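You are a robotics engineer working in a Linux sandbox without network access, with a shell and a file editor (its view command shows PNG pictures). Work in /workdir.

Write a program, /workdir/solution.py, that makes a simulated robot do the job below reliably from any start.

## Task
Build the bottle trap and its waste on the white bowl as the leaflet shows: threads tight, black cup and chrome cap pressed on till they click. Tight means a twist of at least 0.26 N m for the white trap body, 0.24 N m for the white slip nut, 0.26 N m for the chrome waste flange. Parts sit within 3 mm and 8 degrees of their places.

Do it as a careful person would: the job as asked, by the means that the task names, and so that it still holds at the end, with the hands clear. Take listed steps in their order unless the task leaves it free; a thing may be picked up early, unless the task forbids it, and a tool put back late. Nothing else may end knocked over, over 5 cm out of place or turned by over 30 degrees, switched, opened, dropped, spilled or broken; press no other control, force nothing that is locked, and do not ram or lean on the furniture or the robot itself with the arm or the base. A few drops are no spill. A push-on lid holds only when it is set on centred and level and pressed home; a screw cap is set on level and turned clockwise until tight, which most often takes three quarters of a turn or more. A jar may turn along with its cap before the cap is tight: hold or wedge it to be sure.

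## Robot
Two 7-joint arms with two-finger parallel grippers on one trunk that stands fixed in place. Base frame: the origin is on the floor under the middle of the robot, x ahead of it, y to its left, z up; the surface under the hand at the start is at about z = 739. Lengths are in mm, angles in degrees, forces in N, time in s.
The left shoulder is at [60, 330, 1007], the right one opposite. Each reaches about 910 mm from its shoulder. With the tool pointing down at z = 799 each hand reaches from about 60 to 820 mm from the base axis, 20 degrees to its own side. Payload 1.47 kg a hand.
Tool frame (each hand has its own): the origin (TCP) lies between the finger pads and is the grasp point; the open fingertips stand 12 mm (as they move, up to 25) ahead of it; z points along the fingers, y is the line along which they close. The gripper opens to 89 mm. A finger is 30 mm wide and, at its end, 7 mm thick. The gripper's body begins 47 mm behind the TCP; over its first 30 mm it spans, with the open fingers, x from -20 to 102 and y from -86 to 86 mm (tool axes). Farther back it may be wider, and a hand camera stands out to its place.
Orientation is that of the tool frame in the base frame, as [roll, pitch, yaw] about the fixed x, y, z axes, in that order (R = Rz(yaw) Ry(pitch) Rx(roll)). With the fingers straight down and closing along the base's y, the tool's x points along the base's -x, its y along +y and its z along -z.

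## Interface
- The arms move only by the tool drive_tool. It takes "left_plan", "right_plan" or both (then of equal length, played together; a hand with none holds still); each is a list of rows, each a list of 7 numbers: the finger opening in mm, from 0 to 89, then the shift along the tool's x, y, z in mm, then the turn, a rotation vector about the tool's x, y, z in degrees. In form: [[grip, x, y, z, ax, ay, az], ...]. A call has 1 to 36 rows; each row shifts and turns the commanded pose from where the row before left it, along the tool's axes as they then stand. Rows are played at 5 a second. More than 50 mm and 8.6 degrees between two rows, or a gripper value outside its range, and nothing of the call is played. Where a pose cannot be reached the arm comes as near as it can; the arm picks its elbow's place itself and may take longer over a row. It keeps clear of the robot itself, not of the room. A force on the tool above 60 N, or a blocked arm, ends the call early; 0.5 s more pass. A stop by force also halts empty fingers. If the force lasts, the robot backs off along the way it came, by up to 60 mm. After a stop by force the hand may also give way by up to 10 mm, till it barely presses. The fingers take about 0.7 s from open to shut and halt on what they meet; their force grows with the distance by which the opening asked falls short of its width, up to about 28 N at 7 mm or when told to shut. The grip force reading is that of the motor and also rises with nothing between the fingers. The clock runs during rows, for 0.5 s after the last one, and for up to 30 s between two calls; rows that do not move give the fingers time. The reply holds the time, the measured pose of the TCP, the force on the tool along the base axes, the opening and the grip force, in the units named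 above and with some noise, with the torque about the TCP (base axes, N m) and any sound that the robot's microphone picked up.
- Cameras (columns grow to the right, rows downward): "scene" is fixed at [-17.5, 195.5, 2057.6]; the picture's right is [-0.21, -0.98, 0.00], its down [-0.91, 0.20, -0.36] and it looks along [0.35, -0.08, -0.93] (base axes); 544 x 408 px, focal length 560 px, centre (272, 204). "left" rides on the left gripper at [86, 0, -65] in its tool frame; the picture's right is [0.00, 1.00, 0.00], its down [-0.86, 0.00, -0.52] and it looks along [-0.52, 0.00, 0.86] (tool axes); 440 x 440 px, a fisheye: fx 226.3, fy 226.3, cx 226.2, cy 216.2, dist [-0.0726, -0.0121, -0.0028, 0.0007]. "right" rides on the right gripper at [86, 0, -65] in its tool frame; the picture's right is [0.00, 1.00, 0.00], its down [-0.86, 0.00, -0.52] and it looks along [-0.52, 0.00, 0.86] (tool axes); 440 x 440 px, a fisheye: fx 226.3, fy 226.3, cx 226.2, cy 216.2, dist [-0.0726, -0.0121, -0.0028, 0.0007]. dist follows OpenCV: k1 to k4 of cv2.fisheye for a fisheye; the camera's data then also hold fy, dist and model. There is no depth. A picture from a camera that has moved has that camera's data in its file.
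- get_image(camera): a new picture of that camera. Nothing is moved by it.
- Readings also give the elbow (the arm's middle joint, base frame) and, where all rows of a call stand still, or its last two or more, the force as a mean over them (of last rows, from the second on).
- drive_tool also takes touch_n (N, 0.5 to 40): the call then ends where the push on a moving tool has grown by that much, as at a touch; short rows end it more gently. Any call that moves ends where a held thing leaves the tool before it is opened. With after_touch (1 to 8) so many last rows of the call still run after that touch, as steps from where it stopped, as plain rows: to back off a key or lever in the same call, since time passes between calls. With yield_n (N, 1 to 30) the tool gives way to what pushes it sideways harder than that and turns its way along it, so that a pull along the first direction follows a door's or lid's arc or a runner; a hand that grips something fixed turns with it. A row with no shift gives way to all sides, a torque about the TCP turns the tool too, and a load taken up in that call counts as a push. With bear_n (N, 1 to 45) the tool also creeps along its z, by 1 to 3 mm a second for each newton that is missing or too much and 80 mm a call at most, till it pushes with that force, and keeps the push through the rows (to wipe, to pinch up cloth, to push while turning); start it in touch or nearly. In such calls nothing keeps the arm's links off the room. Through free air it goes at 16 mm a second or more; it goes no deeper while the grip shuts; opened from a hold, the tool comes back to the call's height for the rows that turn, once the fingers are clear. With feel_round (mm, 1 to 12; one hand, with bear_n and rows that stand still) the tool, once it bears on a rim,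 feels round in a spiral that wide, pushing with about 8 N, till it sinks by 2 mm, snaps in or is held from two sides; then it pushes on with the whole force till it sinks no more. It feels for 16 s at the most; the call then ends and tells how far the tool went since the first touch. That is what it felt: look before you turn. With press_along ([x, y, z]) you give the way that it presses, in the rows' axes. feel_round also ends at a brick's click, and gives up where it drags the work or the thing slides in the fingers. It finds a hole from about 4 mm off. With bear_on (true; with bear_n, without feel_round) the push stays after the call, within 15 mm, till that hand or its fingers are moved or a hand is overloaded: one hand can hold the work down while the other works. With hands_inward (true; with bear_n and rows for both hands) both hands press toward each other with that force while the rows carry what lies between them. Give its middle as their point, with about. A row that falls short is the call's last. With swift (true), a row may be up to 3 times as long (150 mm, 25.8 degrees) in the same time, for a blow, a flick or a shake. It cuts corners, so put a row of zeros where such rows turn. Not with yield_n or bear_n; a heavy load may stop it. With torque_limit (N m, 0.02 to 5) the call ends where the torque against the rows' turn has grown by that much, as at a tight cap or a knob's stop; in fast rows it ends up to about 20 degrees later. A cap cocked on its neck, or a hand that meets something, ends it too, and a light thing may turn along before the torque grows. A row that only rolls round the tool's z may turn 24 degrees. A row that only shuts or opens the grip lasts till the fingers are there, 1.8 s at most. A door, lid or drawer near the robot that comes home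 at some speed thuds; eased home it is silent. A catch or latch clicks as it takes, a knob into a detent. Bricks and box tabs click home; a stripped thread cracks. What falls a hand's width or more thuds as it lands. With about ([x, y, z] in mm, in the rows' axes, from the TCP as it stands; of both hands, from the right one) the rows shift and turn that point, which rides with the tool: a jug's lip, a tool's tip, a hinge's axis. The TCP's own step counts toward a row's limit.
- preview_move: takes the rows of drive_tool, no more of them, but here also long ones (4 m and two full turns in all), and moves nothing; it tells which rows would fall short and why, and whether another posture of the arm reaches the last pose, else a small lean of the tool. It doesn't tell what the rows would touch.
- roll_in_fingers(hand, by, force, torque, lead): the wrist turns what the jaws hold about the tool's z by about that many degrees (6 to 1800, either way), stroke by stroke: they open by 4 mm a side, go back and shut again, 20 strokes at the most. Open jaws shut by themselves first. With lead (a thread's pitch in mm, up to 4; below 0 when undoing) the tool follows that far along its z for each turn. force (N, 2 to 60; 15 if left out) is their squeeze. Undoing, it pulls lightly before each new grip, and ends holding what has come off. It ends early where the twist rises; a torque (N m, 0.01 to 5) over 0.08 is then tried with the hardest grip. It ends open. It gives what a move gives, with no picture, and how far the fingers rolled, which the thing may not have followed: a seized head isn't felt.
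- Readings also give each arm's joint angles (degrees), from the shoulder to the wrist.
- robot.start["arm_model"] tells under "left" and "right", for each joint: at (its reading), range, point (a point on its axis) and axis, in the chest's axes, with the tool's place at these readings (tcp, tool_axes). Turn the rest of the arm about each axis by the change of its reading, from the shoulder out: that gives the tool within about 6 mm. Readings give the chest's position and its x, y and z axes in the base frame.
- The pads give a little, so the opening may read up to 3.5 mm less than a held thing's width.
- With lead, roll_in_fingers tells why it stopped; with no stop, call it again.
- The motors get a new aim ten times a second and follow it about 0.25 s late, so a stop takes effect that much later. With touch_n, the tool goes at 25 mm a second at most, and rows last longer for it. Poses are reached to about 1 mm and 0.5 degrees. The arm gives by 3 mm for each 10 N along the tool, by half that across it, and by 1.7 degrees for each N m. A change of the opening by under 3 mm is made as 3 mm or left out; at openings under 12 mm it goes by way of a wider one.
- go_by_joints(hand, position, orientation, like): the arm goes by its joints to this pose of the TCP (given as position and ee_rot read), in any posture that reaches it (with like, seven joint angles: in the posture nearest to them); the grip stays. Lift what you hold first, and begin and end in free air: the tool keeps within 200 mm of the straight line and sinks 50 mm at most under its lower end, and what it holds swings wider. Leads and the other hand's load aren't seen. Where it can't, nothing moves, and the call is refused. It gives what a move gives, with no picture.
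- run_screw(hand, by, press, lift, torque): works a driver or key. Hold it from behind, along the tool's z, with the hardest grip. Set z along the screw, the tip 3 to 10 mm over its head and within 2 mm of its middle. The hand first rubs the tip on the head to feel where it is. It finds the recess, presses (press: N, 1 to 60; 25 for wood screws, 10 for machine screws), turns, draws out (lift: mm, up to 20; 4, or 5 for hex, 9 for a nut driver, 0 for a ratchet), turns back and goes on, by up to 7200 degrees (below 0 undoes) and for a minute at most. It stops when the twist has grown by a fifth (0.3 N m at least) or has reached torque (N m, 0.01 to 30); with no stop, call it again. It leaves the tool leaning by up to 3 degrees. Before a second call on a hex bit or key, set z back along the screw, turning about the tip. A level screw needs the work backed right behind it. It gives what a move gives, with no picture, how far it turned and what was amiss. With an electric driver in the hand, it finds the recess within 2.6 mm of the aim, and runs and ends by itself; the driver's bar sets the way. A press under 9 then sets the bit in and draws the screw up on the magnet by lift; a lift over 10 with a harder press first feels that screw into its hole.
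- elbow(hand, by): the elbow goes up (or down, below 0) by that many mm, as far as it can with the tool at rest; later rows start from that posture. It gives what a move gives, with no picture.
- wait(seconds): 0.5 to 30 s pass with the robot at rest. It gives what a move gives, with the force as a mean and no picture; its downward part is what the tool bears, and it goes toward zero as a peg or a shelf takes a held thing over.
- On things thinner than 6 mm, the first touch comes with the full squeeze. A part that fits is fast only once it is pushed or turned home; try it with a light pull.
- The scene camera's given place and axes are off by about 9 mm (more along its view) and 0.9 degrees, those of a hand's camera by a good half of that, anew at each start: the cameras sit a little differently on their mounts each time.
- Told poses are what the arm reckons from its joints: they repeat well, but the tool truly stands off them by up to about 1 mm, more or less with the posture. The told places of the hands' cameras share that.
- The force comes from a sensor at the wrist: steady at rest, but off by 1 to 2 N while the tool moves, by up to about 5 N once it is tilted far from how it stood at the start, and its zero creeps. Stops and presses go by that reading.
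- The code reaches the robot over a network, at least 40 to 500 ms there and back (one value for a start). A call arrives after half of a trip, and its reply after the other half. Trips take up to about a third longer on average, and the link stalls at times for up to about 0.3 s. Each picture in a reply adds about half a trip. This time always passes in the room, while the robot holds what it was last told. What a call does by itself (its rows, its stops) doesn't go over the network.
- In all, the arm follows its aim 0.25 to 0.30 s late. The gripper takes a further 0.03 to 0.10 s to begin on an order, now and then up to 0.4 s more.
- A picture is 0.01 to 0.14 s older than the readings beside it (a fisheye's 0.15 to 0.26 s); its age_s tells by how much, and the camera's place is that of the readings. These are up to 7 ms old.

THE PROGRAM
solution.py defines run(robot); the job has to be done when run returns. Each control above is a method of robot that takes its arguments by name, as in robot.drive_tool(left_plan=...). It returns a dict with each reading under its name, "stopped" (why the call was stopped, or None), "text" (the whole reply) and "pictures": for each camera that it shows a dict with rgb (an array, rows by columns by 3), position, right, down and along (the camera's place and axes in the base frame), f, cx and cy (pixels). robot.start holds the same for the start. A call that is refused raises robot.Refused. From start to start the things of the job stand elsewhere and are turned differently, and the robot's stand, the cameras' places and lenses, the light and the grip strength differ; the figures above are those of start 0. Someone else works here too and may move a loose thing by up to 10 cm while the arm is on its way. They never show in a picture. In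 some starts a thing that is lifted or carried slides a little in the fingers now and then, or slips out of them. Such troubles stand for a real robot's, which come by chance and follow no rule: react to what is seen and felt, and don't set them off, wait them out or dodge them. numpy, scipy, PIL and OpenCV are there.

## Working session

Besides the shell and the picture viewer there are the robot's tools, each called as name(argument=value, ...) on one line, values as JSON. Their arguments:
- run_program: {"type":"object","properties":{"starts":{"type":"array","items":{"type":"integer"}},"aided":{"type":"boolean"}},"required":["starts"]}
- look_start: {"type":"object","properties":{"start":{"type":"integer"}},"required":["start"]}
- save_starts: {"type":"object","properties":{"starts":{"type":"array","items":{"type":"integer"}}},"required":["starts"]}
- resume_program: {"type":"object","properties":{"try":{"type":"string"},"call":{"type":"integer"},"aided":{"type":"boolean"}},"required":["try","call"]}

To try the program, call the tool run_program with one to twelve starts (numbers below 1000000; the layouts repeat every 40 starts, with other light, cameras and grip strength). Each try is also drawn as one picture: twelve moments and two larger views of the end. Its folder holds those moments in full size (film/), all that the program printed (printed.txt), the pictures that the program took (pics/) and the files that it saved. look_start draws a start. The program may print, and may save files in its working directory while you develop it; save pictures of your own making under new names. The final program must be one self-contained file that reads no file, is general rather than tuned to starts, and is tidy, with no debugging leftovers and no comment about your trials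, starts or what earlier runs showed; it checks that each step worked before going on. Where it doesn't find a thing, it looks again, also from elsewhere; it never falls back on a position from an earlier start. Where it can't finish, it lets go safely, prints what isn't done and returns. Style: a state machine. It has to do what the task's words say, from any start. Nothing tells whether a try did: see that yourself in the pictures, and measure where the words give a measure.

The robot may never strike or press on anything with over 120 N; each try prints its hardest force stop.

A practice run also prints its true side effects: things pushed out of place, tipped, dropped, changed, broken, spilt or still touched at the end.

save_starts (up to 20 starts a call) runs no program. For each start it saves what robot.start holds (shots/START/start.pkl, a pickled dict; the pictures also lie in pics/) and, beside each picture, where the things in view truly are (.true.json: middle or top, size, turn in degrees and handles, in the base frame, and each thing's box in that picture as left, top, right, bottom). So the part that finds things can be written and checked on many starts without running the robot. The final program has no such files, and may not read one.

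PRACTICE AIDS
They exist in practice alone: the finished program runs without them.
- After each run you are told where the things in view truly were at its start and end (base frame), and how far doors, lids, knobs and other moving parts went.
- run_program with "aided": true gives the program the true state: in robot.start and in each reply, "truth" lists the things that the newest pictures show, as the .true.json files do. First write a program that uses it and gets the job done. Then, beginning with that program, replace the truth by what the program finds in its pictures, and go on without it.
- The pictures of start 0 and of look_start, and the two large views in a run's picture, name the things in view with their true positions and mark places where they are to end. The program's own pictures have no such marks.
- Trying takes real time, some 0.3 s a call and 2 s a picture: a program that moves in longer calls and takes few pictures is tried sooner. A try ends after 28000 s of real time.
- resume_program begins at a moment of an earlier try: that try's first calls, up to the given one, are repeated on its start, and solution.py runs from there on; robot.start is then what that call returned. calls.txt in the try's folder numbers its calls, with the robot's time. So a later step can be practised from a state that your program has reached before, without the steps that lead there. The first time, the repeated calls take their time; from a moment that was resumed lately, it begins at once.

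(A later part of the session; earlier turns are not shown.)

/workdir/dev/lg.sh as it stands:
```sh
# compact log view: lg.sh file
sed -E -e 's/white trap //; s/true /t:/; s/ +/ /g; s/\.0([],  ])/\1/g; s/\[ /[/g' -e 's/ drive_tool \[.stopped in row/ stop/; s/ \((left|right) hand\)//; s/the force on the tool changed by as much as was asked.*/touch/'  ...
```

```bash
cd /workdir; for s in 44 84 124; do echo == $s; sh dev/lg.sh runs/017_start$s/log.txt 170; done
```

```text
== 44
corner 19: # 20 drive_tool ['stops so far: 1, the hardest at 60 N', 'stopped in row 7: the force on the tool passed its limit at 60 N (the readings are from after the ']
 # 21 drive_tool ['stops so far: 2, the hardest at 71 N', 'stopped in row 8: the force on the tool passed its limit at 71 N (the readings are from after the ']
 # 22 drive_tool ['stops so far: 2, the hardest at 71 N']
 # 23 drive_tool ['stops so far: 2, the hardest at 71 N']
 # 24 drive_tool ['stops so far: 2, the hardest at 71 N']
held g 18.7 Fz 0.2 [-45.2 94.8 -2.2] t0 | # 26 drive_tool ['stops so far: 2, the hardest at 71 N']
 # 27 drive_tool ['stops so far: 2, the hardest at 71 N']
up g 0 Fz 0.1 [-46.4 94.9 -27.8] t0 | 
 # 29 drive_tool ['stops so far: 2, the hardest at 71 N']
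 # 30 drive_tool ['stops so far: 2, the hardest at 71 N']
 # 31 go_by_joints ['stops so far: 2, the hardest at 71 N']
 # 32 drive_tool ['stops so far: 2, the hardest at 71 N']
 # 34 drive_tool ['stops so far: 2, the hardest at 71 N']
corner 19: # 36 drive_tool ['stops so far: 3, the hardest at 91 N', 'stopped in row 7: the force on the tool passed its limit at 91 N (the readings are from after the ']
 # 37 drive_tool ['stops so far: 3, the hardest at 91 N']
 # 38 drive_tool ['stops so far: 3, the hardest at 91 N']
 # 39 drive_tool ['stops so far: 3, the hardest at 91 N']
 # 40 drive_tool ['stops so far: 3, the hardest at 91 N']
held g 18.7 Fz 36.2 [-40.4 96.1 -0.7] t0 | # 42 drive_tool ['stops so far: 3, the hardest at 91 N']
 # 43 drive_tool ['stops so far: 3, the hardest at 91 N', 'stopped in row 2: the held thing left the tool; the commanded pose is now the measured one']
up g 0 Fz 0.5 [-45.4 96. -13. ] t0 | 
 # 45 drive_tool ['stops so far: 3, the hardest at 91 N']
 # 46 drive_tool ['stops so far: 3, the hardest at 91 N']
 # 47 go_by_joints ['stops so far: 3, the hardest at 91 N']
 # 48 drive_tool ['stops so far: 3, the hardest at 91 N']
 # 50 drive_tool ['stops so far: 3, the hardest at 91 N']
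corner 19: # 52 drive_tool ['stops so far: 3, the hardest at 91 N']
 # 53 drive_tool ['stops so far: 3, the hardest at 91 N']
 # 54 drive_tool ['stops so far: 3, the hardest at 91 N']
 # 55 drive_tool ['stops so far: 3, the hardest at 91 N']
 # 56 drive_tool ['stops so far: 3, the hardest at 91 N']
held g 19 Fz 36.9 [14. -6.7 17.6] t85 | # 58 drive_tool ['stops so far: 3, the hardest at 91 N']
 # 59 drive_tool ['stops so far: 3, the hardest at 91 N', 'stopped in row 2: the held thing left the tool; the commanded pose is now the measured one']
up g 0 Fz -0.1 [-13.6 -6.9 -11.7] t0 | 
 # 61 drive_tool ['stops so far: 3, the hardest at 91 N']
 # 62 drive_tool ['stops so far: 3, the hardest at 91 N']
 # 63 go_by_joints ['stops so far: 3, the hardest at 91 N']
 # 64 drive_tool ['stops so far: 3, the hardest at 91 N']
 # 66 drive_tool ['stops so far: 3, the hardest at 91 N']
corner 19: # 68 drive_tool ['stops so far: 3, the hardest at 91 N']
 # 69 drive_tool ['stops so far: 3, the hardest at 91 N']
 # 70 drive_tool ['stops so far: 3, the hardest at 91 N']
 # 71 drive_tool ['stops so far: 3, the hardest at 91 N']
 # 72 drive_tool ['stops so far: 4, the hardest at 91 N', 'stopped in row 8: the force on the tool passed its limit at 72 N (the readings are from after the ']
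held g 18.7 Fz 0.2 [-15.9 -6.6 -2.9] t0 | # 74 drive_tool ['stops so far: 4, the hardest at 91 N']
 # 75 drive_tool ['stops so far: 4, the hardest at 91 N']
up g 0 Fz 0.2 [-15.2 -5.8 -28.6] t0 | 
 # 77 drive_tool ['stops so far: 4, the hardest at 91 N']
 # 78 drive_tool ['stops so far: 4, the hardest at 91 N']
 # 79 go_by_joints ['stops so far: 4, the hardest at 91 N']
 # 80 drive_tool ['stops so far: 4, the hardest at 91 N']
 # 82 drive_tool ['stops so far: 4, the hardest at 91 N']
corner 21: # 84 drive_tool ['stops so far: 4, the hardest at 91 N']
 # 85 drive_tool ['stops so far: 4, the hardest at 91 N']
 # 86 drive_tool ['stops so far: 4, the hardest at 91 N']
 # 87 drive_tool ['stops so far: 4, the hardest at 91 N']
 # 88 drive_tool ['stops so far: 5, the hardest at 91 N', 'stopped in row 8: the force on the tool passed its limit at 80 N (the readings are from after the ']
held g 20.7 Fz 1.9 [-32.7 2. 1.8] t0 | # 90 drive_tool ['stops so far: 5, the hardest at 91 N']
 # 91 drive_tool ['stops so far: 5, the hardest at 91 N']
up g 0 Fz 0.2 [-30.9 2.5 -23.2] t0 | 
 # 93 drive_tool ['stops so far: 5, the hardest at 91 N']
 # 94 drive_tool ['stops so far: 5, the hardest at 91 N']
 # 95 go_by_joints ['stops so far: 5, the hardest at 91 N']
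 # 96 drive_tool ['stops so far: 5, the hardest at 91 N']
 # 98 drive_tool ['stops so far: 5, the hardest at 91 N']
corner 21: # 100 drive_tool ['stops so far: 5, the hardest at 91 N']
 # 101 drive_tool ['stops so far: 5, the hardest at 91 N']
 # 102 drive_tool ['stops so far: 5, the hardest at 91 N']
 # 103 drive_tool ['stops so far: 5, the hardest at 91 N']
 # 104 drive_tool ['stops so far: 6, the hardest at 91 N', 'stopped in row 8: the force on the tool passed its limit at 77 N (the readings are from after the ']
held g 20.4 Fz -0.1 [7.8 -3.3 15.5] t58 | # 106 drive_tool ['stops so far: 6, the hardest at 91 N']
 # 107 drive_tool ['stops so far: 6, the hardest at 91 N']
up g 0 Fz 0.1 [-6.2 4.4 -27. ] t0 | 
 # 109 drive_tool ['stops so far: 6, the hardest at 91 N']
 # 110 drive_tool ['stops so far: 6, the hardest at 91 N']
 # 111 go_by_joints ['stops so far: 6, the hardest at 91 N']
 # 112 drive_tool ['stops so far: 6, the hardest at 91 N']
 # 114 drive_tool ['stops so far: 6, the hardest at 91 N']
corner 21: # 116 drive_tool ['stops so far: 6, the hardest at 91 N']
 # 117 drive_tool ['stops so far: 6, the hardest at 91 N']
 # 118 drive_tool ['stops so far: 6, the hardest at 91 N']
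 # 119 drive_tool ['stops so far: 6, the hardest at 91 N']
 # 120 drive_tool ['stops so far: 7, the hardest at 91 N', 'stopped in row 8: the force on the tool passed its limit at 75 N (the readings are from after the ']
held g 20.7 Fz 4 [-15.4 6.9 2.3] t0 | # 122 drive_tool ['stops so far: 7, the hardest at 91 N']
 # 123 drive_tool ['stops so far: 7, the hardest at 91 N']
up g 0 Fz 0.1 [-15.3 7.8 -23.1] t0 | 
 # 125 drive_tool ['stops so far: 7, the hardest at 91 N']
 # 126 drive_tool ['stops so far: 7, the hardest at 91 N']
 # 127 go_by_joints ['stops so far: 7, the hardest at 91 N']
 # 128 drive_tool ['stops so far: 7, the hardest at 91 N']
 # 130 drive_tool ['stops so far: 7, the hardest at 91 N']
corner 21: # 132 drive_tool ['stops so far: 7, the hardest at 91 N']
 # 133 drive_tool ['stops so far: 7, the hardest at 91 N']
 # 134 drive_tool ['stops so far: 7, the hardest at 91 N']
 # 135 drive_tool ['stops so far: 7, the hardest at 91 N']
 # 136 drive_tool ['stops so far: 8, the hardest at 91 N', 'stopped in row 8: the force on the tool passed its limit at 74 N (the readings are from after the ']
held g 20.7 Fz -0.2 [-19.7 9.3 -1. ] t0 | # 138 drive_tool ['stops so far: 8, the hardest at 91 N']
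 # 139 drive_tool ['stops so far: 8, the hardest at 91 N']
up g 0 Fz 0.2 [-19.7 9.3 -27.1] t0 | 
 # 141 drive_tool ['stops so far: 8, the hardest at 91 N']
 # 142 drive_tool ['stops so far: 8, the hardest at 91 N']
 # 143 go_by_joints ['stops so far: 8, the hardest at 91 N']
 # 144 drive_tool ['stops so far: 8, the hardest at 91 N']
 # 146 drive_tool ['stops so far: 8, the hardest at 91 N']
horn 6: # 148 drive_tool ['stops so far: 8, the hardest at 91 N']
 # 149 drive_tool ['stops so far: 8, the hardest at 91 N']
in g 0 Fz 9.7 [0.6 -0.7 -0. ] t0 | # 151 drive_tool ['stops so far: 8, the hardest at 91 N']
 # 152 drive_tool ['stops so far: 8, the hardest at 91 N']
 # 153 drive_tool ['stops so far: 8, the hardest at 91 N']
held g 6.1 Fz 0.3 [-34.9 14.1 1.9] t0 | # 155 drive_tool ['stops so far: 8, the hardest at 91 N']
 # 156 drive_tool ['stops so far: 8, the hardest at 91 N']
up g 0 Fz 0 [-34.8 13.3 -23.3] t0 | 
 # 158 drive_tool ['stops so far: 8, the hardest at 91 N']
 # 159 drive_tool ['stops so far: 8, the hardest at 91 N']
 # 160 go_by_joints ['stops so far: 8, the hardest at 91 N']
 # 161 drive_tool ['stops so far: 8, the hardest at 91 N']
 # 163 drive_tool ['stops so far: 8, the hardest at 91 N']
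horn 6: # 165 drive_tool ['stops so far: 8, the hardest at 91 N']
 # 166 drive_tool ['stops so far: 8, the hardest at 91 N']
in g 0 Fz 7.7 [0.2 0.3 -0.2] t0 | # 168 drive_tool ['stops so far: 8, the hardest at 91 N']
 # 169 drive_tool ['stops so far: 8, the hardest at 91 N']
 # 170 drive_tool ['stops so far: 8, the hardest at 91 N']
held g 6.1 Fz 0.2 [-36.1 14. 1.4] t0 | # 172 drive_tool ['stops so far: 8, the hardest at 91 N']
 # 173 drive_tool ['stops so far: 8, the hardest at 91 N']
up g 0 Fz 0.2 [-35.5 14. -23.4] t0 | 
 # 175 drive_tool ['stops so far: 8, the hardest at 91 N']
 # 176 drive_tool ['stops so far: 8, the hardest at 91 N']
 # 177 go_by_joints ['stops so far: 8, the hardest at 91 N']
 # 178 drive_tool ['stops so far: 8, the hardest at 91 N']
 # 180 drive_tool ['stops so far: 8, the hardest at 91 N']
horn 6: # 182 drive_tool ['stops so far: 8, the hardest at 91 N']
 # 183 drive_tool ['stops so far: 8, the hardest at 91 N']
in g 0 Fz 6 [2.4 -1. 4.8] t20 | # 185 drive_tool ['stops so far: 8, the hardest at 91 N']
 # 186 drive_tool ['stops so far: 8, the hardest at 91 N']
 # 187 drive_tool ['stops so far: 8, the hardest at 91 N']
held g 6.1 Fz 0.5 [-35.9 13.5 1.5] t0 | # 189 drive_tool ['stops so far: 8, the hardest at 91 N']
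 # 190 drive_tool ['stops so far: 8, the hardest at 91 N']
up g 0 Fz 0 [-35.4 13.9 -24.1] t0 | 
 # 192 drive_tool ['stops so far: 8, the hardest at 91 N']
 # 193 drive_tool ['stops so far: 8, the hardest at 91 N']
 # 194 go_by_joints ['stops so far: 8, the hardest at 91 N']
 # 195 drive_tool ['stops so far: 8, the hardest at 91 N']
 # 197 drive_tool ['stops so far: 8, the hardest at 91 N']
horn 6: # 199 drive_tool ['stops so far: 8, the hardest at 91 N']
 # 200 drive_tool ['stops so far: 8, the hardest at 91 N']
in g 0 Fz 7.2 [0.2 0.1 3.6] t15 | # 202 drive_tool ['stops so far: 8, the hardest at 91 N']
 # 203 drive_tool ['stops so far: 8, the hardest at 91 N']
 # 204 drive_tool ['stops so far: 8, the hardest at 91 N']
held g 6.1 Fz 0.4 [-39.3 15.5 0.9] t0 | # 206 drive_tool ['stops so far: 8, the hardest at 91 N']
 # 207 drive_tool ['stops so far: 8, the hardest at 91 N']
up g 0 Fz -0.1 [-39.2 15.6 -23.9] t0 | 
 # 209 drive_tool ['stops so far: 8, the hardest at 91 N']
 # 210 drive_tool ['stops so far: 8, the hardest at 91 N']
 # 211 go_by_joints ['stops so far: 8, the hardest at 91 N']
 # 212 drive_tool ['stops so far: 8, the hardest at 91 N']
 # 214 drive_tool ['stops so far: 8, the hardest at 91 N']
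wall 0: # 216 drive_tool ['stops so far: 8, the hardest at 91 N']
 # 217 drive_tool ['stops so far: 8, the hardest at 91 N']
 # 218 drive_tool ['stops so far: 8, the hardest at 91 N']
 # 219 drive_tool ['stops so far: 8, the hardest at 91 N']
 # 220 drive_tool ['stops so far: 9, the hardest at 128 N', 'stopped in row 8: the force on the tool passed its limit at 128 N (the readings are from after the']
held g 13.3 Fz 6.1 [10.3 -7.5 10.2] t37 | # 222 drive_tool ['stops so far: 9, the hardest at 128 N']
 # 223 drive_tool ['stops so far: 9, the hardest at 128 N']
up g 17.7 Fz 0.3 [7.7 -2.2 9.6] t38 | 
 # 225 drive_tool ['stops so far: 9, the hardest at 128 N']
 # 226 drive_tool ['stops so far: 9, the hardest at 128 N']
== 84
corner 21: # 20 drive_tool ['stops so far: 1, the hardest at 60 N', 'stopped in row 7: the force on the tool passed its limit at 60 N (the readings are from after the ']
 # 21 drive_tool ['stops so far: 2, the hardest at 80 N', 'stopped in row 7: the force on the tool passed its limit at 80 N (the readings are from after the ']
 # 22 drive_tool ['stops so far: 2, the hardest at 80 N']
 # 23 drive_tool ['stops so far: 2, the hardest at 80 N']
 # 24 drive_tool ['stops so far: 2, the hardest at 80 N']
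held g 20.7 Fz -0.2 [-47.2 95.1 -2.8] t0 | # 26 drive_tool ['stops so far: 2, the hardest at 80 N']
 # 27 drive_tool ['stops so far: 2, the hardest at 80 N']
up g 0 Fz -0.2 [-47.9 95.4 -28.5] t0 | 
 # 29 drive_tool ['stops so far: 2, the hardest at 80 N']
 # 30 drive_tool ['stops so far: 2, the hardest at 80 N']
 # 31 go_by_joints ['stops so far: 2, the hardest at 80 N']
 # 32 drive_tool ['stops so far: 2, the hardest at 80 N']
 # 34 drive_tool ['stops so far: 2, the hardest at 80 N']
corner 21: # 36 drive_tool ['stops so far: 3, the hardest at 80 N', 'stopped in row 6: the force on the tool passed its limit at 63 N (the readings are from after the ']
 # 37 drive_tool ['stops so far: 4, the hardest at 80 N', 'stopped in row 4: the force on the tool passed its limit at 60 N (the readings are from after the ']
 # 38 drive_tool ['stops so far: 4, the hardest at 80 N']
 # 39 drive_tool ['stops so far: 4, the hardest at 80 N']
 # 40 drive_tool ['stops so far: 4, the hardest at 80 N']
held g 20.7 Fz -0.7 [-49.2 97.4 -3.5] t0 | # 42 drive_tool ['stops so far: 4, the hardest at 80 N']
 # 43 drive_tool ['stops so far: 4, the hardest at 80 N']
up g 0 Fz -0.2 [-49.2 97.1 -29.2] t0 | 
 # 45 drive_tool ['stops so far: 4, the hardest at 80 N']
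 # 46 drive_tool ['stops so far: 4, the hardest at 80 N']
 # 47 go_by_joints ['stops so far: 4, the hardest at 80 N']
 # 48 drive_tool ['stops so far: 4, the hardest at 80 N']
 # 50 drive_tool ['stops so far: 4, the hardest at 80 N']
corner 21: # 52 drive_tool ['stops so far: 5, the hardest at 80 N', 'stopped in row 8: the force on the tool passed its limit at 65 N (the readings are from after the ']
 # 53 drive_tool ['stops so far: 5, the hardest at 80 N']
 # 54 drive_tool ['stops so far: 5, the hardest at 80 N']
 # 55 drive_tool ['stops so far: 5, the hardest at 80 N']
 # 56 drive_tool ['stops so far: 5, the hardest at 80 N']
held g 20.7 Fz 40.3 [-37.2 110. -0.9] t0 | # 58 drive_tool ['stops so far: 5, the hardest at 80 N']
 # 59 drive_tool ['stops so far: 5, the hardest at 80 N', 'stopped in row 2: the held thing left the tool; the commanded pose is now the measured one']
up g 0 Fz -0.5 [-44.5 109.3 -11.6] t0 | 
 # 61 drive_tool ['stops so far: 5, the hardest at 80 N']
 # 62 drive_tool ['stops so far: 5, the hardest at 80 N']
 # 63 go_by_joints ['stops so far: 5, the hardest at 80 N']
 # 64 drive_tool ['stops so far: 5, the hardest at 80 N']
 # 66 drive_tool ['stops so far: 5, the hardest at 80 N']
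corner 21: # 68 drive_tool ['stops so far: 5, the hardest at 80 N']
 # 69 drive_tool ['stops so far: 5, the hardest at 80 N']
 # 70 drive_tool ['stops so far: 5, the hardest at 80 N']
 # 71 drive_tool ['stops so far: 5, the hardest at 80 N']
 # 72 drive_tool ['stops so far: 5, the hardest at 80 N']
held g 21.9 Fz 36.8 [13.9 -2.8 16.8] t89 | # 74 drive_tool ['stops so far: 5, the hardest at 80 N']
 # 75 drive_tool ['stops so far: 5, the hardest at 80 N', 'stopped in row 2: the held thing left the tool; the commanded pose is now the measured one']
up g 0 Fz -0.5 [9.1 -2.5 3.7] t80 | 
 # 77 drive_tool ['stops so far: 5, the hardest at 80 N', 'stopped in row 2: the held thing left the tool; the commanded pose is now the measured one']
< truncated lines 218-254 >
...d in row 2: the held thing left the tool; the commanded pose is now the measured one']
up g 0 Fz -0.2 [-20.6 0.4 -23. ] t0 | 
 # 129 drive_tool ['stops so far: 5, the hardest at 80 N']
 # 130 drive_tool ['stops so far: 5, the hardest at 80 N']
 # 131 go_by_joints ['stops so far: 5, the hardest at 80 N']
 # 132 drive_tool ['stops so far: 5, the hardest at 80 N']
 # 134 drive_tool ['stops so far: 5, the hardest at 80 N']
horn 6: # 136 drive_tool ['stops so far: 5, the hardest at 80 N']
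 # 137 drive_tool ['stops so far: 5, the hardest at 80 N']
in g 0 Fz 8.4 [-0.4 -0.4 2.5] t10 | # 139 drive_tool ['stops so far: 5, the hardest at 80 N']
 # 140 drive_tool ['stops so far: 5, the hardest at 80 N']
 # 141 drive_tool ['stops so far: 5, the hardest at 80 N']
held g 6.3 Fz 5.5 [-23.9 1.2 5.9] t29 | # 143 drive_tool ['stops so far: 5, the hardest at 80 N']
 # 144 drive_tool ['stops so far: 5, the hardest at 80 N']
up g 0 Fz -0.2 [-25.1 1.5 -23.1] t0 | 
 # 146 drive_tool ['stops so far: 5, the hardest at 80 N']
 # 147 drive_tool ['stops so far: 5, the hardest at 80 N']
 # 148 go_by_joints ['stops so far: 5, the hardest at 80 N']
 # 149 drive_tool ['stops so far: 5, the hardest at 80 N']
 # 151 drive_tool ['stops so far: 5, the hardest at 80 N']
corner 19: # 153 drive_tool ['stops so far: 5, the hardest at 80 N']
 # 154 drive_tool ['stops so far: 5, the hardest at 80 N']
 # 155 drive_tool ['stops so far: 5, the hardest at 80 N']
 # 156 drive_tool ['stops so far: 5, the hardest at 80 N']
 # 157 drive_tool ['stops so far: 6, the hardest at 81 N', 'stopped in row 8: the force on the tool passed its limit at 81 N (the readings are from after the ']
held g 18.3 Fz -1.4 [7.1 -2.5 15.2] t58 | # 159 drive_tool ['stops so far: 6, the hardest at 81 N']
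 # 160 drive_tool ['stops so far: 6, the hardest at 81 N']
up g 0 Fz -0.3 [-6.2 3.8 -27.4] t0 | 
 # 162 drive_tool ['stops so far: 6, the hardest at 81 N']
 # 163 drive_tool ['stops so far: 6, the hardest at 81 N']
 # 164 go_by_joints ['stops so far: 6, the hardest at 81 N']
 # 165 drive_tool ['stops so far: 6, the hardest at 81 N']
 # 167 drive_tool ['stops so far: 6, the hardest at 81 N']
corner 19: # 169 drive_tool ['stops so far: 6, the hardest at 81 N']
 # 170 drive_tool ['stops so far: 6, the hardest at 81 N']
 # 171 drive_tool ['stops so far: 6, the hardest at 81 N']
 # 172 drive_tool ['stops so far: 6, the hardest at 81 N']
 # 173 drive_tool ['stops so far: 7, the hardest at 81 N', 'stopped in row 8: the force on the tool passed its limit at 81 N (the readings are from after the ']
held g 18.9 Fz 2.6 [-15.6 6.4 2.4] t0 | # 175 drive_tool ['stops so far: 7, the hardest at 81 N']
 # 176 drive_tool ['stops so far: 7, the hardest at 81 N']
up g 0 Fz -0.6 [-15.4 6.7 -22.8] t0 | 
 # 178 drive_tool ['stops so far: 7, the hardest at 81 N']
 # 179 drive_tool ['stops so far: 7, the hardest at 81 N']
 # 180 go_by_joints ['stops so far: 7, the hardest at 81 N']
 # 181 drive_tool ['stops so far: 7, the hardest at 81 N']
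 # 183 drive_tool ['stops so far: 7, the hardest at 81 N']
corner 19: # 185 drive_tool ['stops so far: 7, the hardest at 81 N']
 # 186 drive_tool ['stops so far: 7, the hardest at 81 N']
 # 187 drive_tool ['stops so far: 7, the hardest at 81 N']
 # 188 drive_tool ['stops so far: 7, the hardest at 81 N']
 # 189 drive_tool ['stops so far: 8, the hardest at 81 N', 'stopped in row 8: the force on the tool passed its limit at 72 N (the readings are from after the ']
held g 18.9 Fz -0.6 [-18.1 11.9 -2.7] t0 | # 191 drive_tool ['stops so far: 8, the hardest at 81 N']
 # 192 drive_tool ['stops so far: 8, the hardest at 81 N']
up g 0 Fz -0.8 [-17.5 12.8 -28.2] t0 | 
 # 194 drive_tool ['stops so far: 8, the hardest at 81 N']
 # 195 drive_tool ['stops so far: 8, the hardest at 81 N']
 # 196 go_by_joints ['stops so far: 8, the hardest at 81 N']
 # 197 drive_tool ['stops so far: 8, the hardest at 81 N']
 # 199 drive_tool ['stops so far: 8, the hardest at 81 N']
corner 19: # 201 drive_tool ['stops so far: 8, the hardest at 81 N']
 # 202 drive_tool ['stops so far: 8, the hardest at 81 N']
 # 203 drive_tool ['stops so far: 8, the hardest at 81 N']
 # 204 drive_tool ['stops so far: 8, the hardest at 81 N']
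 # 205 drive_tool ['stops so far: 9, the hardest at 81 N', 'stopped in row 8: the force on the tool passed its limit at 78 N (the readings are from after the ']
held g 18.9 Fz -0.2 [-25.2 13.6 -2.2] t0 | # 207 drive_tool ['stops so far: 9, the hardest at 81 N']
 # 208 drive_tool ['stops so far: 9, the hardest at 81 N']
up g 0 Fz -0.6 [-25.1 14.4 -27.9] t0 | 
 # 210 drive_tool ['stops so far: 9, the hardest at 81 N']
 # 211 drive_tool ['stops so far: 9, the hardest at 81 N']
 # 212 go_by_joints ['stops so far: 9, the hardest at 81 N']
 # 213 drive_tool ['stops so far: 9, the hardest at 81 N']
 # 215 drive_tool ['stops so far: 9, the hardest at 81 N']
wall 0: # 217 drive_tool ['stops so far: 9, the hardest at 81 N']
 # 218 drive_tool ['stops so far: 9, the hardest at 81 N']
 # 219 drive_tool ['stops so far: 9, the hardest at 81 N']
 # 220 drive_tool ['stops so far: 9, the hardest at 81 N']
 # 221 drive_tool ['stops so far: 10, the hardest at 85 N', 'stopped in row 8: the force on the tool passed its limit at 85 N (the readings are from after the ']
held g 11.1 Fz 0.2 [16. -4.4 16.3] t84 | # 223 drive_tool ['stops so far: 10, the hardest at 85 N']
 # 224 drive_tool ['stops so far: 10, the hardest at 85 N']
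up g 18.3 Fz -0.6 [-19.8 -7. -22.5] t7 | 
 # 226 drive_tool ['stops so far: 10, the hardest at 85 N']
 # 227 drive_tool ['stops so far: 10, the hardest at 85 N']
 # 228 go_by_joints ['stops so far: 10, the hardest at 85 N']
 # 229 drive_tool ['stops so far: 10, the hardest at 85 N']
 # 231 drive_tool ['stops so far: 10, the hardest at 85 N']
wall 0: # 233 drive_tool ['stops so far: 10, the hardest at 85 N']
 # 234 drive_tool ['stops so far: 10, the hardest at 85 N']
 # 235 drive_tool ['stops so far: 10, the hardest at 85 N']
 # 236 drive_tool ['stops so far: 10, the hardest at 85 N']
 # 237 drive_tool ['stops so far: 10, the hardest at 85 N']
held g 5.1 Fz 37.8 [9.9 -5.3 17.2] t102 | # 239 drive_tool ['stops so far: 10, the hardest at 85 N']
 # 240 drive_tool ['stops so far: 10, the hardest at 85 N']
up g 18 Fz -0.4 [2. -4.4 1.9] t90 | 
 # 242 drive_tool ['stops so far: 10, the hardest at 85 N']
 # 243 drive_tool ['stops so far: 10, the hardest at 85 N']
== 124
horn 6: in g 0 Fz 9.5 [3.5 -0.9 5.9] t20 | held g 5.9 Fz 0.1 [-43.8 97.1 3.2] t0 | up g 0 Fz 0 [-43.5 96.8 -21.5] t0 | 
horn 6: in g 0 Fz 7.1 [3.9 -0.2 6. ] t17 | held g 4.9 Fz 0.1 [-45.7 95.4 3. ] t0 | up g 0 Fz 0.1 [-45. 94.9 -22.2] t0 | 
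horn 6: in g 0 Fz 7.7 [3.2 -0.7 6.8] t21 | held g 5.9 Fz 0.1 [-45.1 97. 3.5] t0 | up g 0 Fz 0 [-45.2 96.8 -21.5] t0 | 
horn 6: in g 0 Fz 7.1 [4.1 -0.6 6.7] t22 | held g 5.9 Fz 0.2 [-46.2 98.5 2.6] t0 | up g 0 Fz 0.1 [-45.8 97.8 -22.5] t0 | 
corner 19: # 88 drive_tool ['stops so far: 1, the hardest at 60 N', 'stopped in row 8: the force on the tool passed its limit at 60 N (the readings are from after the ']
 # 89 drive_tool ['stops so far: 2, the hardest at 89 N', 'stopped in row 10: the force on the tool passed its limit at 89 N (the readings are from after the']
 # 90 drive_tool ['stops so far: 2, the hardest at 89 N']
 # 91 drive_tool ['stops so far: 2, the hardest at 89 N']
 # 92 drive_tool ['stops so far: 2, the hardest at 89 N']
held g 18.9 Fz 0.8 [-51.1 96.5 -0.9] t0 | # 94 drive_tool ['stops so far: 2, the hardest at 89 N']
 # 95 drive_tool ['stops so far: 2, the hardest at 89 N']
up g 0 Fz 0.5 [-52.2 96.2 -26.1] t0 | 
 # 97 drive_tool ['stops so far: 2, the hardest at 89 N']
 # 98 drive_tool ['stops so far: 2, the hardest at 89 N']
 # 99 go_by_joints ['stops so far: 2, the hardest at 89 N']
 # 100 drive_tool ['stops so far: 2, the hardest at 89 N']
 # 102 drive_tool ['stops so far: 2, the hardest at 89 N']
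corner 19: # 104 drive_tool ['stops so far: 2, the hardest at 89 N']
 # 105 drive_tool ['stops so far: 2, the hardest at 89 N']
 # 106 drive_tool ['stops so far: 2, the hardest at 89 N']
 # 107 drive_tool ['stops so far: 2, the hardest at 89 N']
 # 108 drive_tool ['stops so far: 2, the hardest at 89 N']
held g 19.2 Fz 42.2 [-42.3 103.1 0.7] t0 | # 110 drive_tool ['stops so far: 2, the hardest at 89 N']
 # 111 drive_tool ['stops so far: 2, the hardest at 89 N', 'stopped in row 2: the held thing left the tool; the commanded pose is now the measured one']
up g 0 Fz 0.7 [-48.3 103. -9.9] t0 | 
 # 113 drive_tool ['stops so far: 2, the hardest at 89 N']
 # 114 drive_tool ['stops so far: 2, the hardest at 89 N']
 # 115 go_by_joints ['stops so far: 2, the hardest at 89 N']
 # 116 drive_tool ['stops so far: 2, the hardest at 89 N']
 # 118 drive_tool ['stops so far: 2, the hardest at 89 N']
corner 19: # 120 drive_tool ['stops so far: 2, the hardest at 89 N']
 # 121 drive_tool ['stops so far: 2, the hardest at 89 N']
 # 122 drive_tool ['stops so far: 2, the hardest at 89 N']
 # 123 drive_tool ['stops so far: 2, the hardest at 89 N']
 # 124 drive_tool ['stops so far: 2, the hardest at 89 N']
held g 19.2 Fz 42.9 [-50.1 102.9 -0.1] t0 | # 126 drive_tool ['stops so far: 2, the hardest at 89 N']
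 # 127 drive_tool ['stops so far: 2, the hardest at 89 N', 'stopped in row 2: the held thing left the tool; the commanded pose is now the measured one']
up g 0 Fz 0.7 [-55.9 103.7 -10.4] t0 | 
 # 129 drive_tool ['stops so far: 2, the hardest at 89 N']
 # 130 drive_tool ['stops so far: 2, the hardest at 89 N']
 # 131 go_by_joints ['stops so far: 2, the hardest at 89 N']
 # 132 drive_tool ['stops so far: 2, the hardest at 89 N']
 # 134 drive_tool ['stops so far: 2, the hardest at 89 N']
corner 19: # 136 drive_tool ['stops so far: 2, the hardest at 89 N']
 # 137 drive_tool ['stops so far: 2, the hardest at 89 N']
 # 138 drive_tool ['stops so far: 2, the hardest at 89 N']
 # 139 drive_tool ['stops so far: 2, the hardest at 89 N']
 # 140 drive_tool ['stops so far: 2, the hardest at 89 N']
held g 19.2 Fz 43.1 [-57.7 104.8 0.3] t0 | # 142 drive_tool ['stops so far: 2, the hardest at 89 N']
 # 143 drive_tool ['stops so far: 2, the hardest at 89 N', 'stopped in row 2: the held thing left the tool; the commanded pose is now the measured one']
up g 0 Fz 0.6 [-64.4 104.5 -10.3] t0 | 
 # 145 drive_tool ['stops so far: 2, the hardest at 89 N']
 # 146 drive_tool ['stops so far: 2, the hardest at 89 N']
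 # 147 go_by_joints ['stops so far: 2, the hardest at 89 N']
 # 148 drive_tool ['stops so far: 2, the hardest at 89 N']
 # 150 drive_tool ['stops so far: 2, the hardest at 89 N']
corner 21: # 152 drive_tool ['stops so far: 2, the hardest at 89 N']
 # 153 drive_tool ['stops so far: 2, the hardest at 89 N']
 # 154 drive_tool ['stops so far: 2, the hardest at 89 N']
 # 155 drive_tool ['stops so far: 2, the hardest at 89 N']
 # 156 drive_tool ['stops so far: 2, the hardest at 89 N']
held g 21.7 Fz 39.7 [15.5 -6.8 18.3] t83 | # 158 drive_tool ['stops so far: 2, the hardest at 89 N']
 # 159 drive_tool ['stops so far: 2, the hardest at 89 N', 'stopped in row 2: the held thing left the tool; the commanded pose is now the measured one']
up g 0 Fz 1.1 [-11.9 -5.7 -10.4] t0 | 
 # 161 drive_tool ['stops so far: 2, the hardest at 89 N']
 # 162 drive_tool ['stops so far: 2, the hardest at 89 N']
 # 163 go_by_joints ['stops so far: 2, the hardest at 89 N']
 # 164 drive_tool ['stops so far: 2, the hardest at 89 N']
 # 166 drive_tool ['stops so far: 2, the hardest at 89 N']
corner 21: # 168 drive_tool ['stops so far: 2, the hardest at 89 N']
 # 169 drive_tool ['stops so far: 2, the hardest at 89 N']
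 # 170 drive_tool ['stops so far: 2, the hardest at 89 N']
 # 171 drive_tool ['stops so far: 2, the hardest at 89 N']
 # 172 drive_tool ['stops so far: 3, the hardest at 89 N', 'stopped in row 8: the force on the tool passed its limit at 82 N (the readings are from after the ']
held g 20.6 Fz 4.1 [-13.5 -4.2 3.1] t0 | # 174 drive_tool ['stops so far: 3, the hardest at 89 N']
 # 175 drive_tool ['stops so far: 3, the hardest at 89 N']
up g 0 Fz 0.5 [-13.1 -4.4 -21.6] t0 | 
 # 177 drive_tool ['stops so far: 3, the hardest at 89 N']
 # 178 drive_tool ['stops so far: 3, the hardest at 89 N']
 # 179 go_by_joints ['stops so far: 3, the hardest at 89 N']
 # 180 drive_tool ['stops so far: 3, the hardest at 89 N']
 # 182 drive_tool ['stops so far: 3, the hardest at 89 N']
corner 21: # 184 drive_tool ['stops so far: 3, the hardest at 89 N']
 # 185 drive_tool ['stops so far: 3, the hardest at 89 N']
 # 186 drive_tool ['stops so far: 3, the hardest at 89 N']
 # 187 drive_tool ['stops so far: 3, the hardest at 89 N']
 # 188 drive_tool ['stops so far: 4, the hardest at 89 N', 'stopped in row 8: the force on the tool passed its limit at 70 N (the readings are from after the ']
held g 20.6 Fz 0.5 [-24.9 -0.1 -0.9] t0 | # 190 drive_tool ['stops so far: 4, the hardest at 89 N']
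 # 191 drive_tool ['stops so far: 4, the hardest at 89 N']
up g 0 Fz 0.4 [-25.5 0.7 -27.1] t0 | 
 # 193 drive_tool ['stops so far: 4, the hardest at 89 N']
 # 194 drive_tool ['stops so far: 4, the hardest at 89 N']
 # 195 go_by_joints ['stops so far: 4, the hardest at 89 N']
 # 196 drive_tool ['stops so far: 4, the hardest at 89 N']
 # 198 drive_tool ['stops so far: 4, the hardest at 89 N']
corner 21: # 200 drive_tool ['stops so far: 4, the hardest at 89 N']
 # 201 drive_tool ['stops so far: 4, the hardest at 89 N']
 # 202 drive_tool ['stops so far: 4, the hardest at 89 N']
 # 203 drive_tool ['stops so far: 4, the hardest at 89 N']
 # 204 drive_tool ['stops so far: 5, the hardest at 89 N', 'stopped in row 8: the force on the tool passed its limit at 68 N (the readings are from after the ']
held g 20.6 Fz 0.9 [-33.7 6.6 -1.1] t0 | # 206 drive_tool ['stops so far: 5, the hardest at 89 N']
 # 207 drive_tool ['stops so far: 5, the hardest at 89 N']
up g 0 Fz 0.4 [-34.4 6.6 -27.1] t0 | 
 # 209 drive_tool ['stops so far: 5, the hardest at 89 N']
 # 210 drive_tool ['stops so far: 5, the hardest at 89 N']
 # 211 go_by_joints ['stops so far: 5, the hardest at 89 N']
 # 212 drive_tool ['stops so far: 5, the hardest at 89 N']
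 # 214 drive_tool ['stops so far: 5, the hardest at 89 N']
wall 0: # 216 drive_tool ['stops so far: 5, the hardest at 89 N']
 # 217 drive_tool ['stops so far: 5, the hardest at 89 N']
 # 218 drive_tool ['stops so far: 5, the hardest at 89 N']
 # 219 drive_tool ['stops so far: 5, the hardest at 89 N']
 # 220 drive_tool ['stops so far: 6, the hardest at 89 N', 'stopped in row 8: the force on the tool passed its limit at 89 N (the readings are from after the ']
held g 14 Fz 2.8 [10.1 -7.6 13.2] t37 | # 222 drive_tool ['stops so far: 6, the hardest at 89 N']
 # 223 drive_tool ['stops so far: 6, the hardest at 89 N']
up g 17.8 Fz 0.5 [8. -3.3 10.8] t38 | 
 # 225 drive_tool ['stops so far: 6, the hardest at 89 N']
 # 226 drive_tool ['stops so far: 6, the hardest at 89 N']
```

```bash
cd /workdir; ls; ls src dev; wc -l src/* dev/*.py; cat dev/mk.sh dev/lg.sh
```

```text
dev
pics
runs
shots
solution.py
src
start0
dev:
cam.py
e1.py
e10.py
e11.py
e12.py
e13.py
e2.py
e3.py
e4.py
e5.py
e6.py
e7.py
e8.py
e9.py
leaf0.png
lg.sh
lib0.py
m0.png
mk.sh
mont.py
s_body0.pkl
s_body1.pkl
s_body2.pkl
s_body_124.pkl
s_body_164.pkl
s_body_44.pkl
s_body_84.pkl
s_cal.pkl
s_pipe_124.pkl
s_pipe_164.pkl
s_pipe_44.pkl
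s_pipe_84.pkl
s_seal.pkl
s_washer_124.pkl
s_washer_164.pkl
s_washer_44.pkl
s_washer_84.pkl
shapes0.py
t1.py
t2.py
truth.py
v.png
v2.png
x0.py

src:
a_geom.py
b_cam.py
c_shape.py
d_fit.py
f_arm.py
   97 src/a_geom.py
   59 src/b_cam.py
   90 src/c_shape.py
  107 src/d_fit.py
  147 src/f_arm.py
   23 dev/cam.py
   13 dev/e1.py
   21 dev/e10.py
   29 dev/e11.py
   28 dev/e12.py
   22 dev/e13.py
   23 dev/e2.py
   29 dev/e3.py
   35 dev/e4.py
   28 dev/e5.py
   19 dev/e6.py
   25 dev/e7.py
   11 dev/e8.py
   30 dev/e9.py
   49 dev/lib0.py
   16 dev/mont.py
   35 dev/shapes0.py
   22 dev/t1.py
   82 dev/t2.py
    7 dev/truth.py
  189 dev/x0.py
 1236 total
cd /workdir; cat src/[a-d]_*.py src/f_arm.py dev/shapes0.py dev/x0.py dev/$1 > solution.py
# compact log view: lg.sh file
sed -E -e 's/white trap //; s/true /t:/; s/ +/ /g; s/\.0([],  ])/\1/g; s/\[ /[/g' -e 's/ drive_tool \[.stopped in row/ stop/; s/ \((left|right) hand\)//; s/the force on the tool changed by as much as was asked.*/touch/' "$1" | grep -v -E "^(calib|locate|DUMP)" | cut -c1-${2:-140}
```

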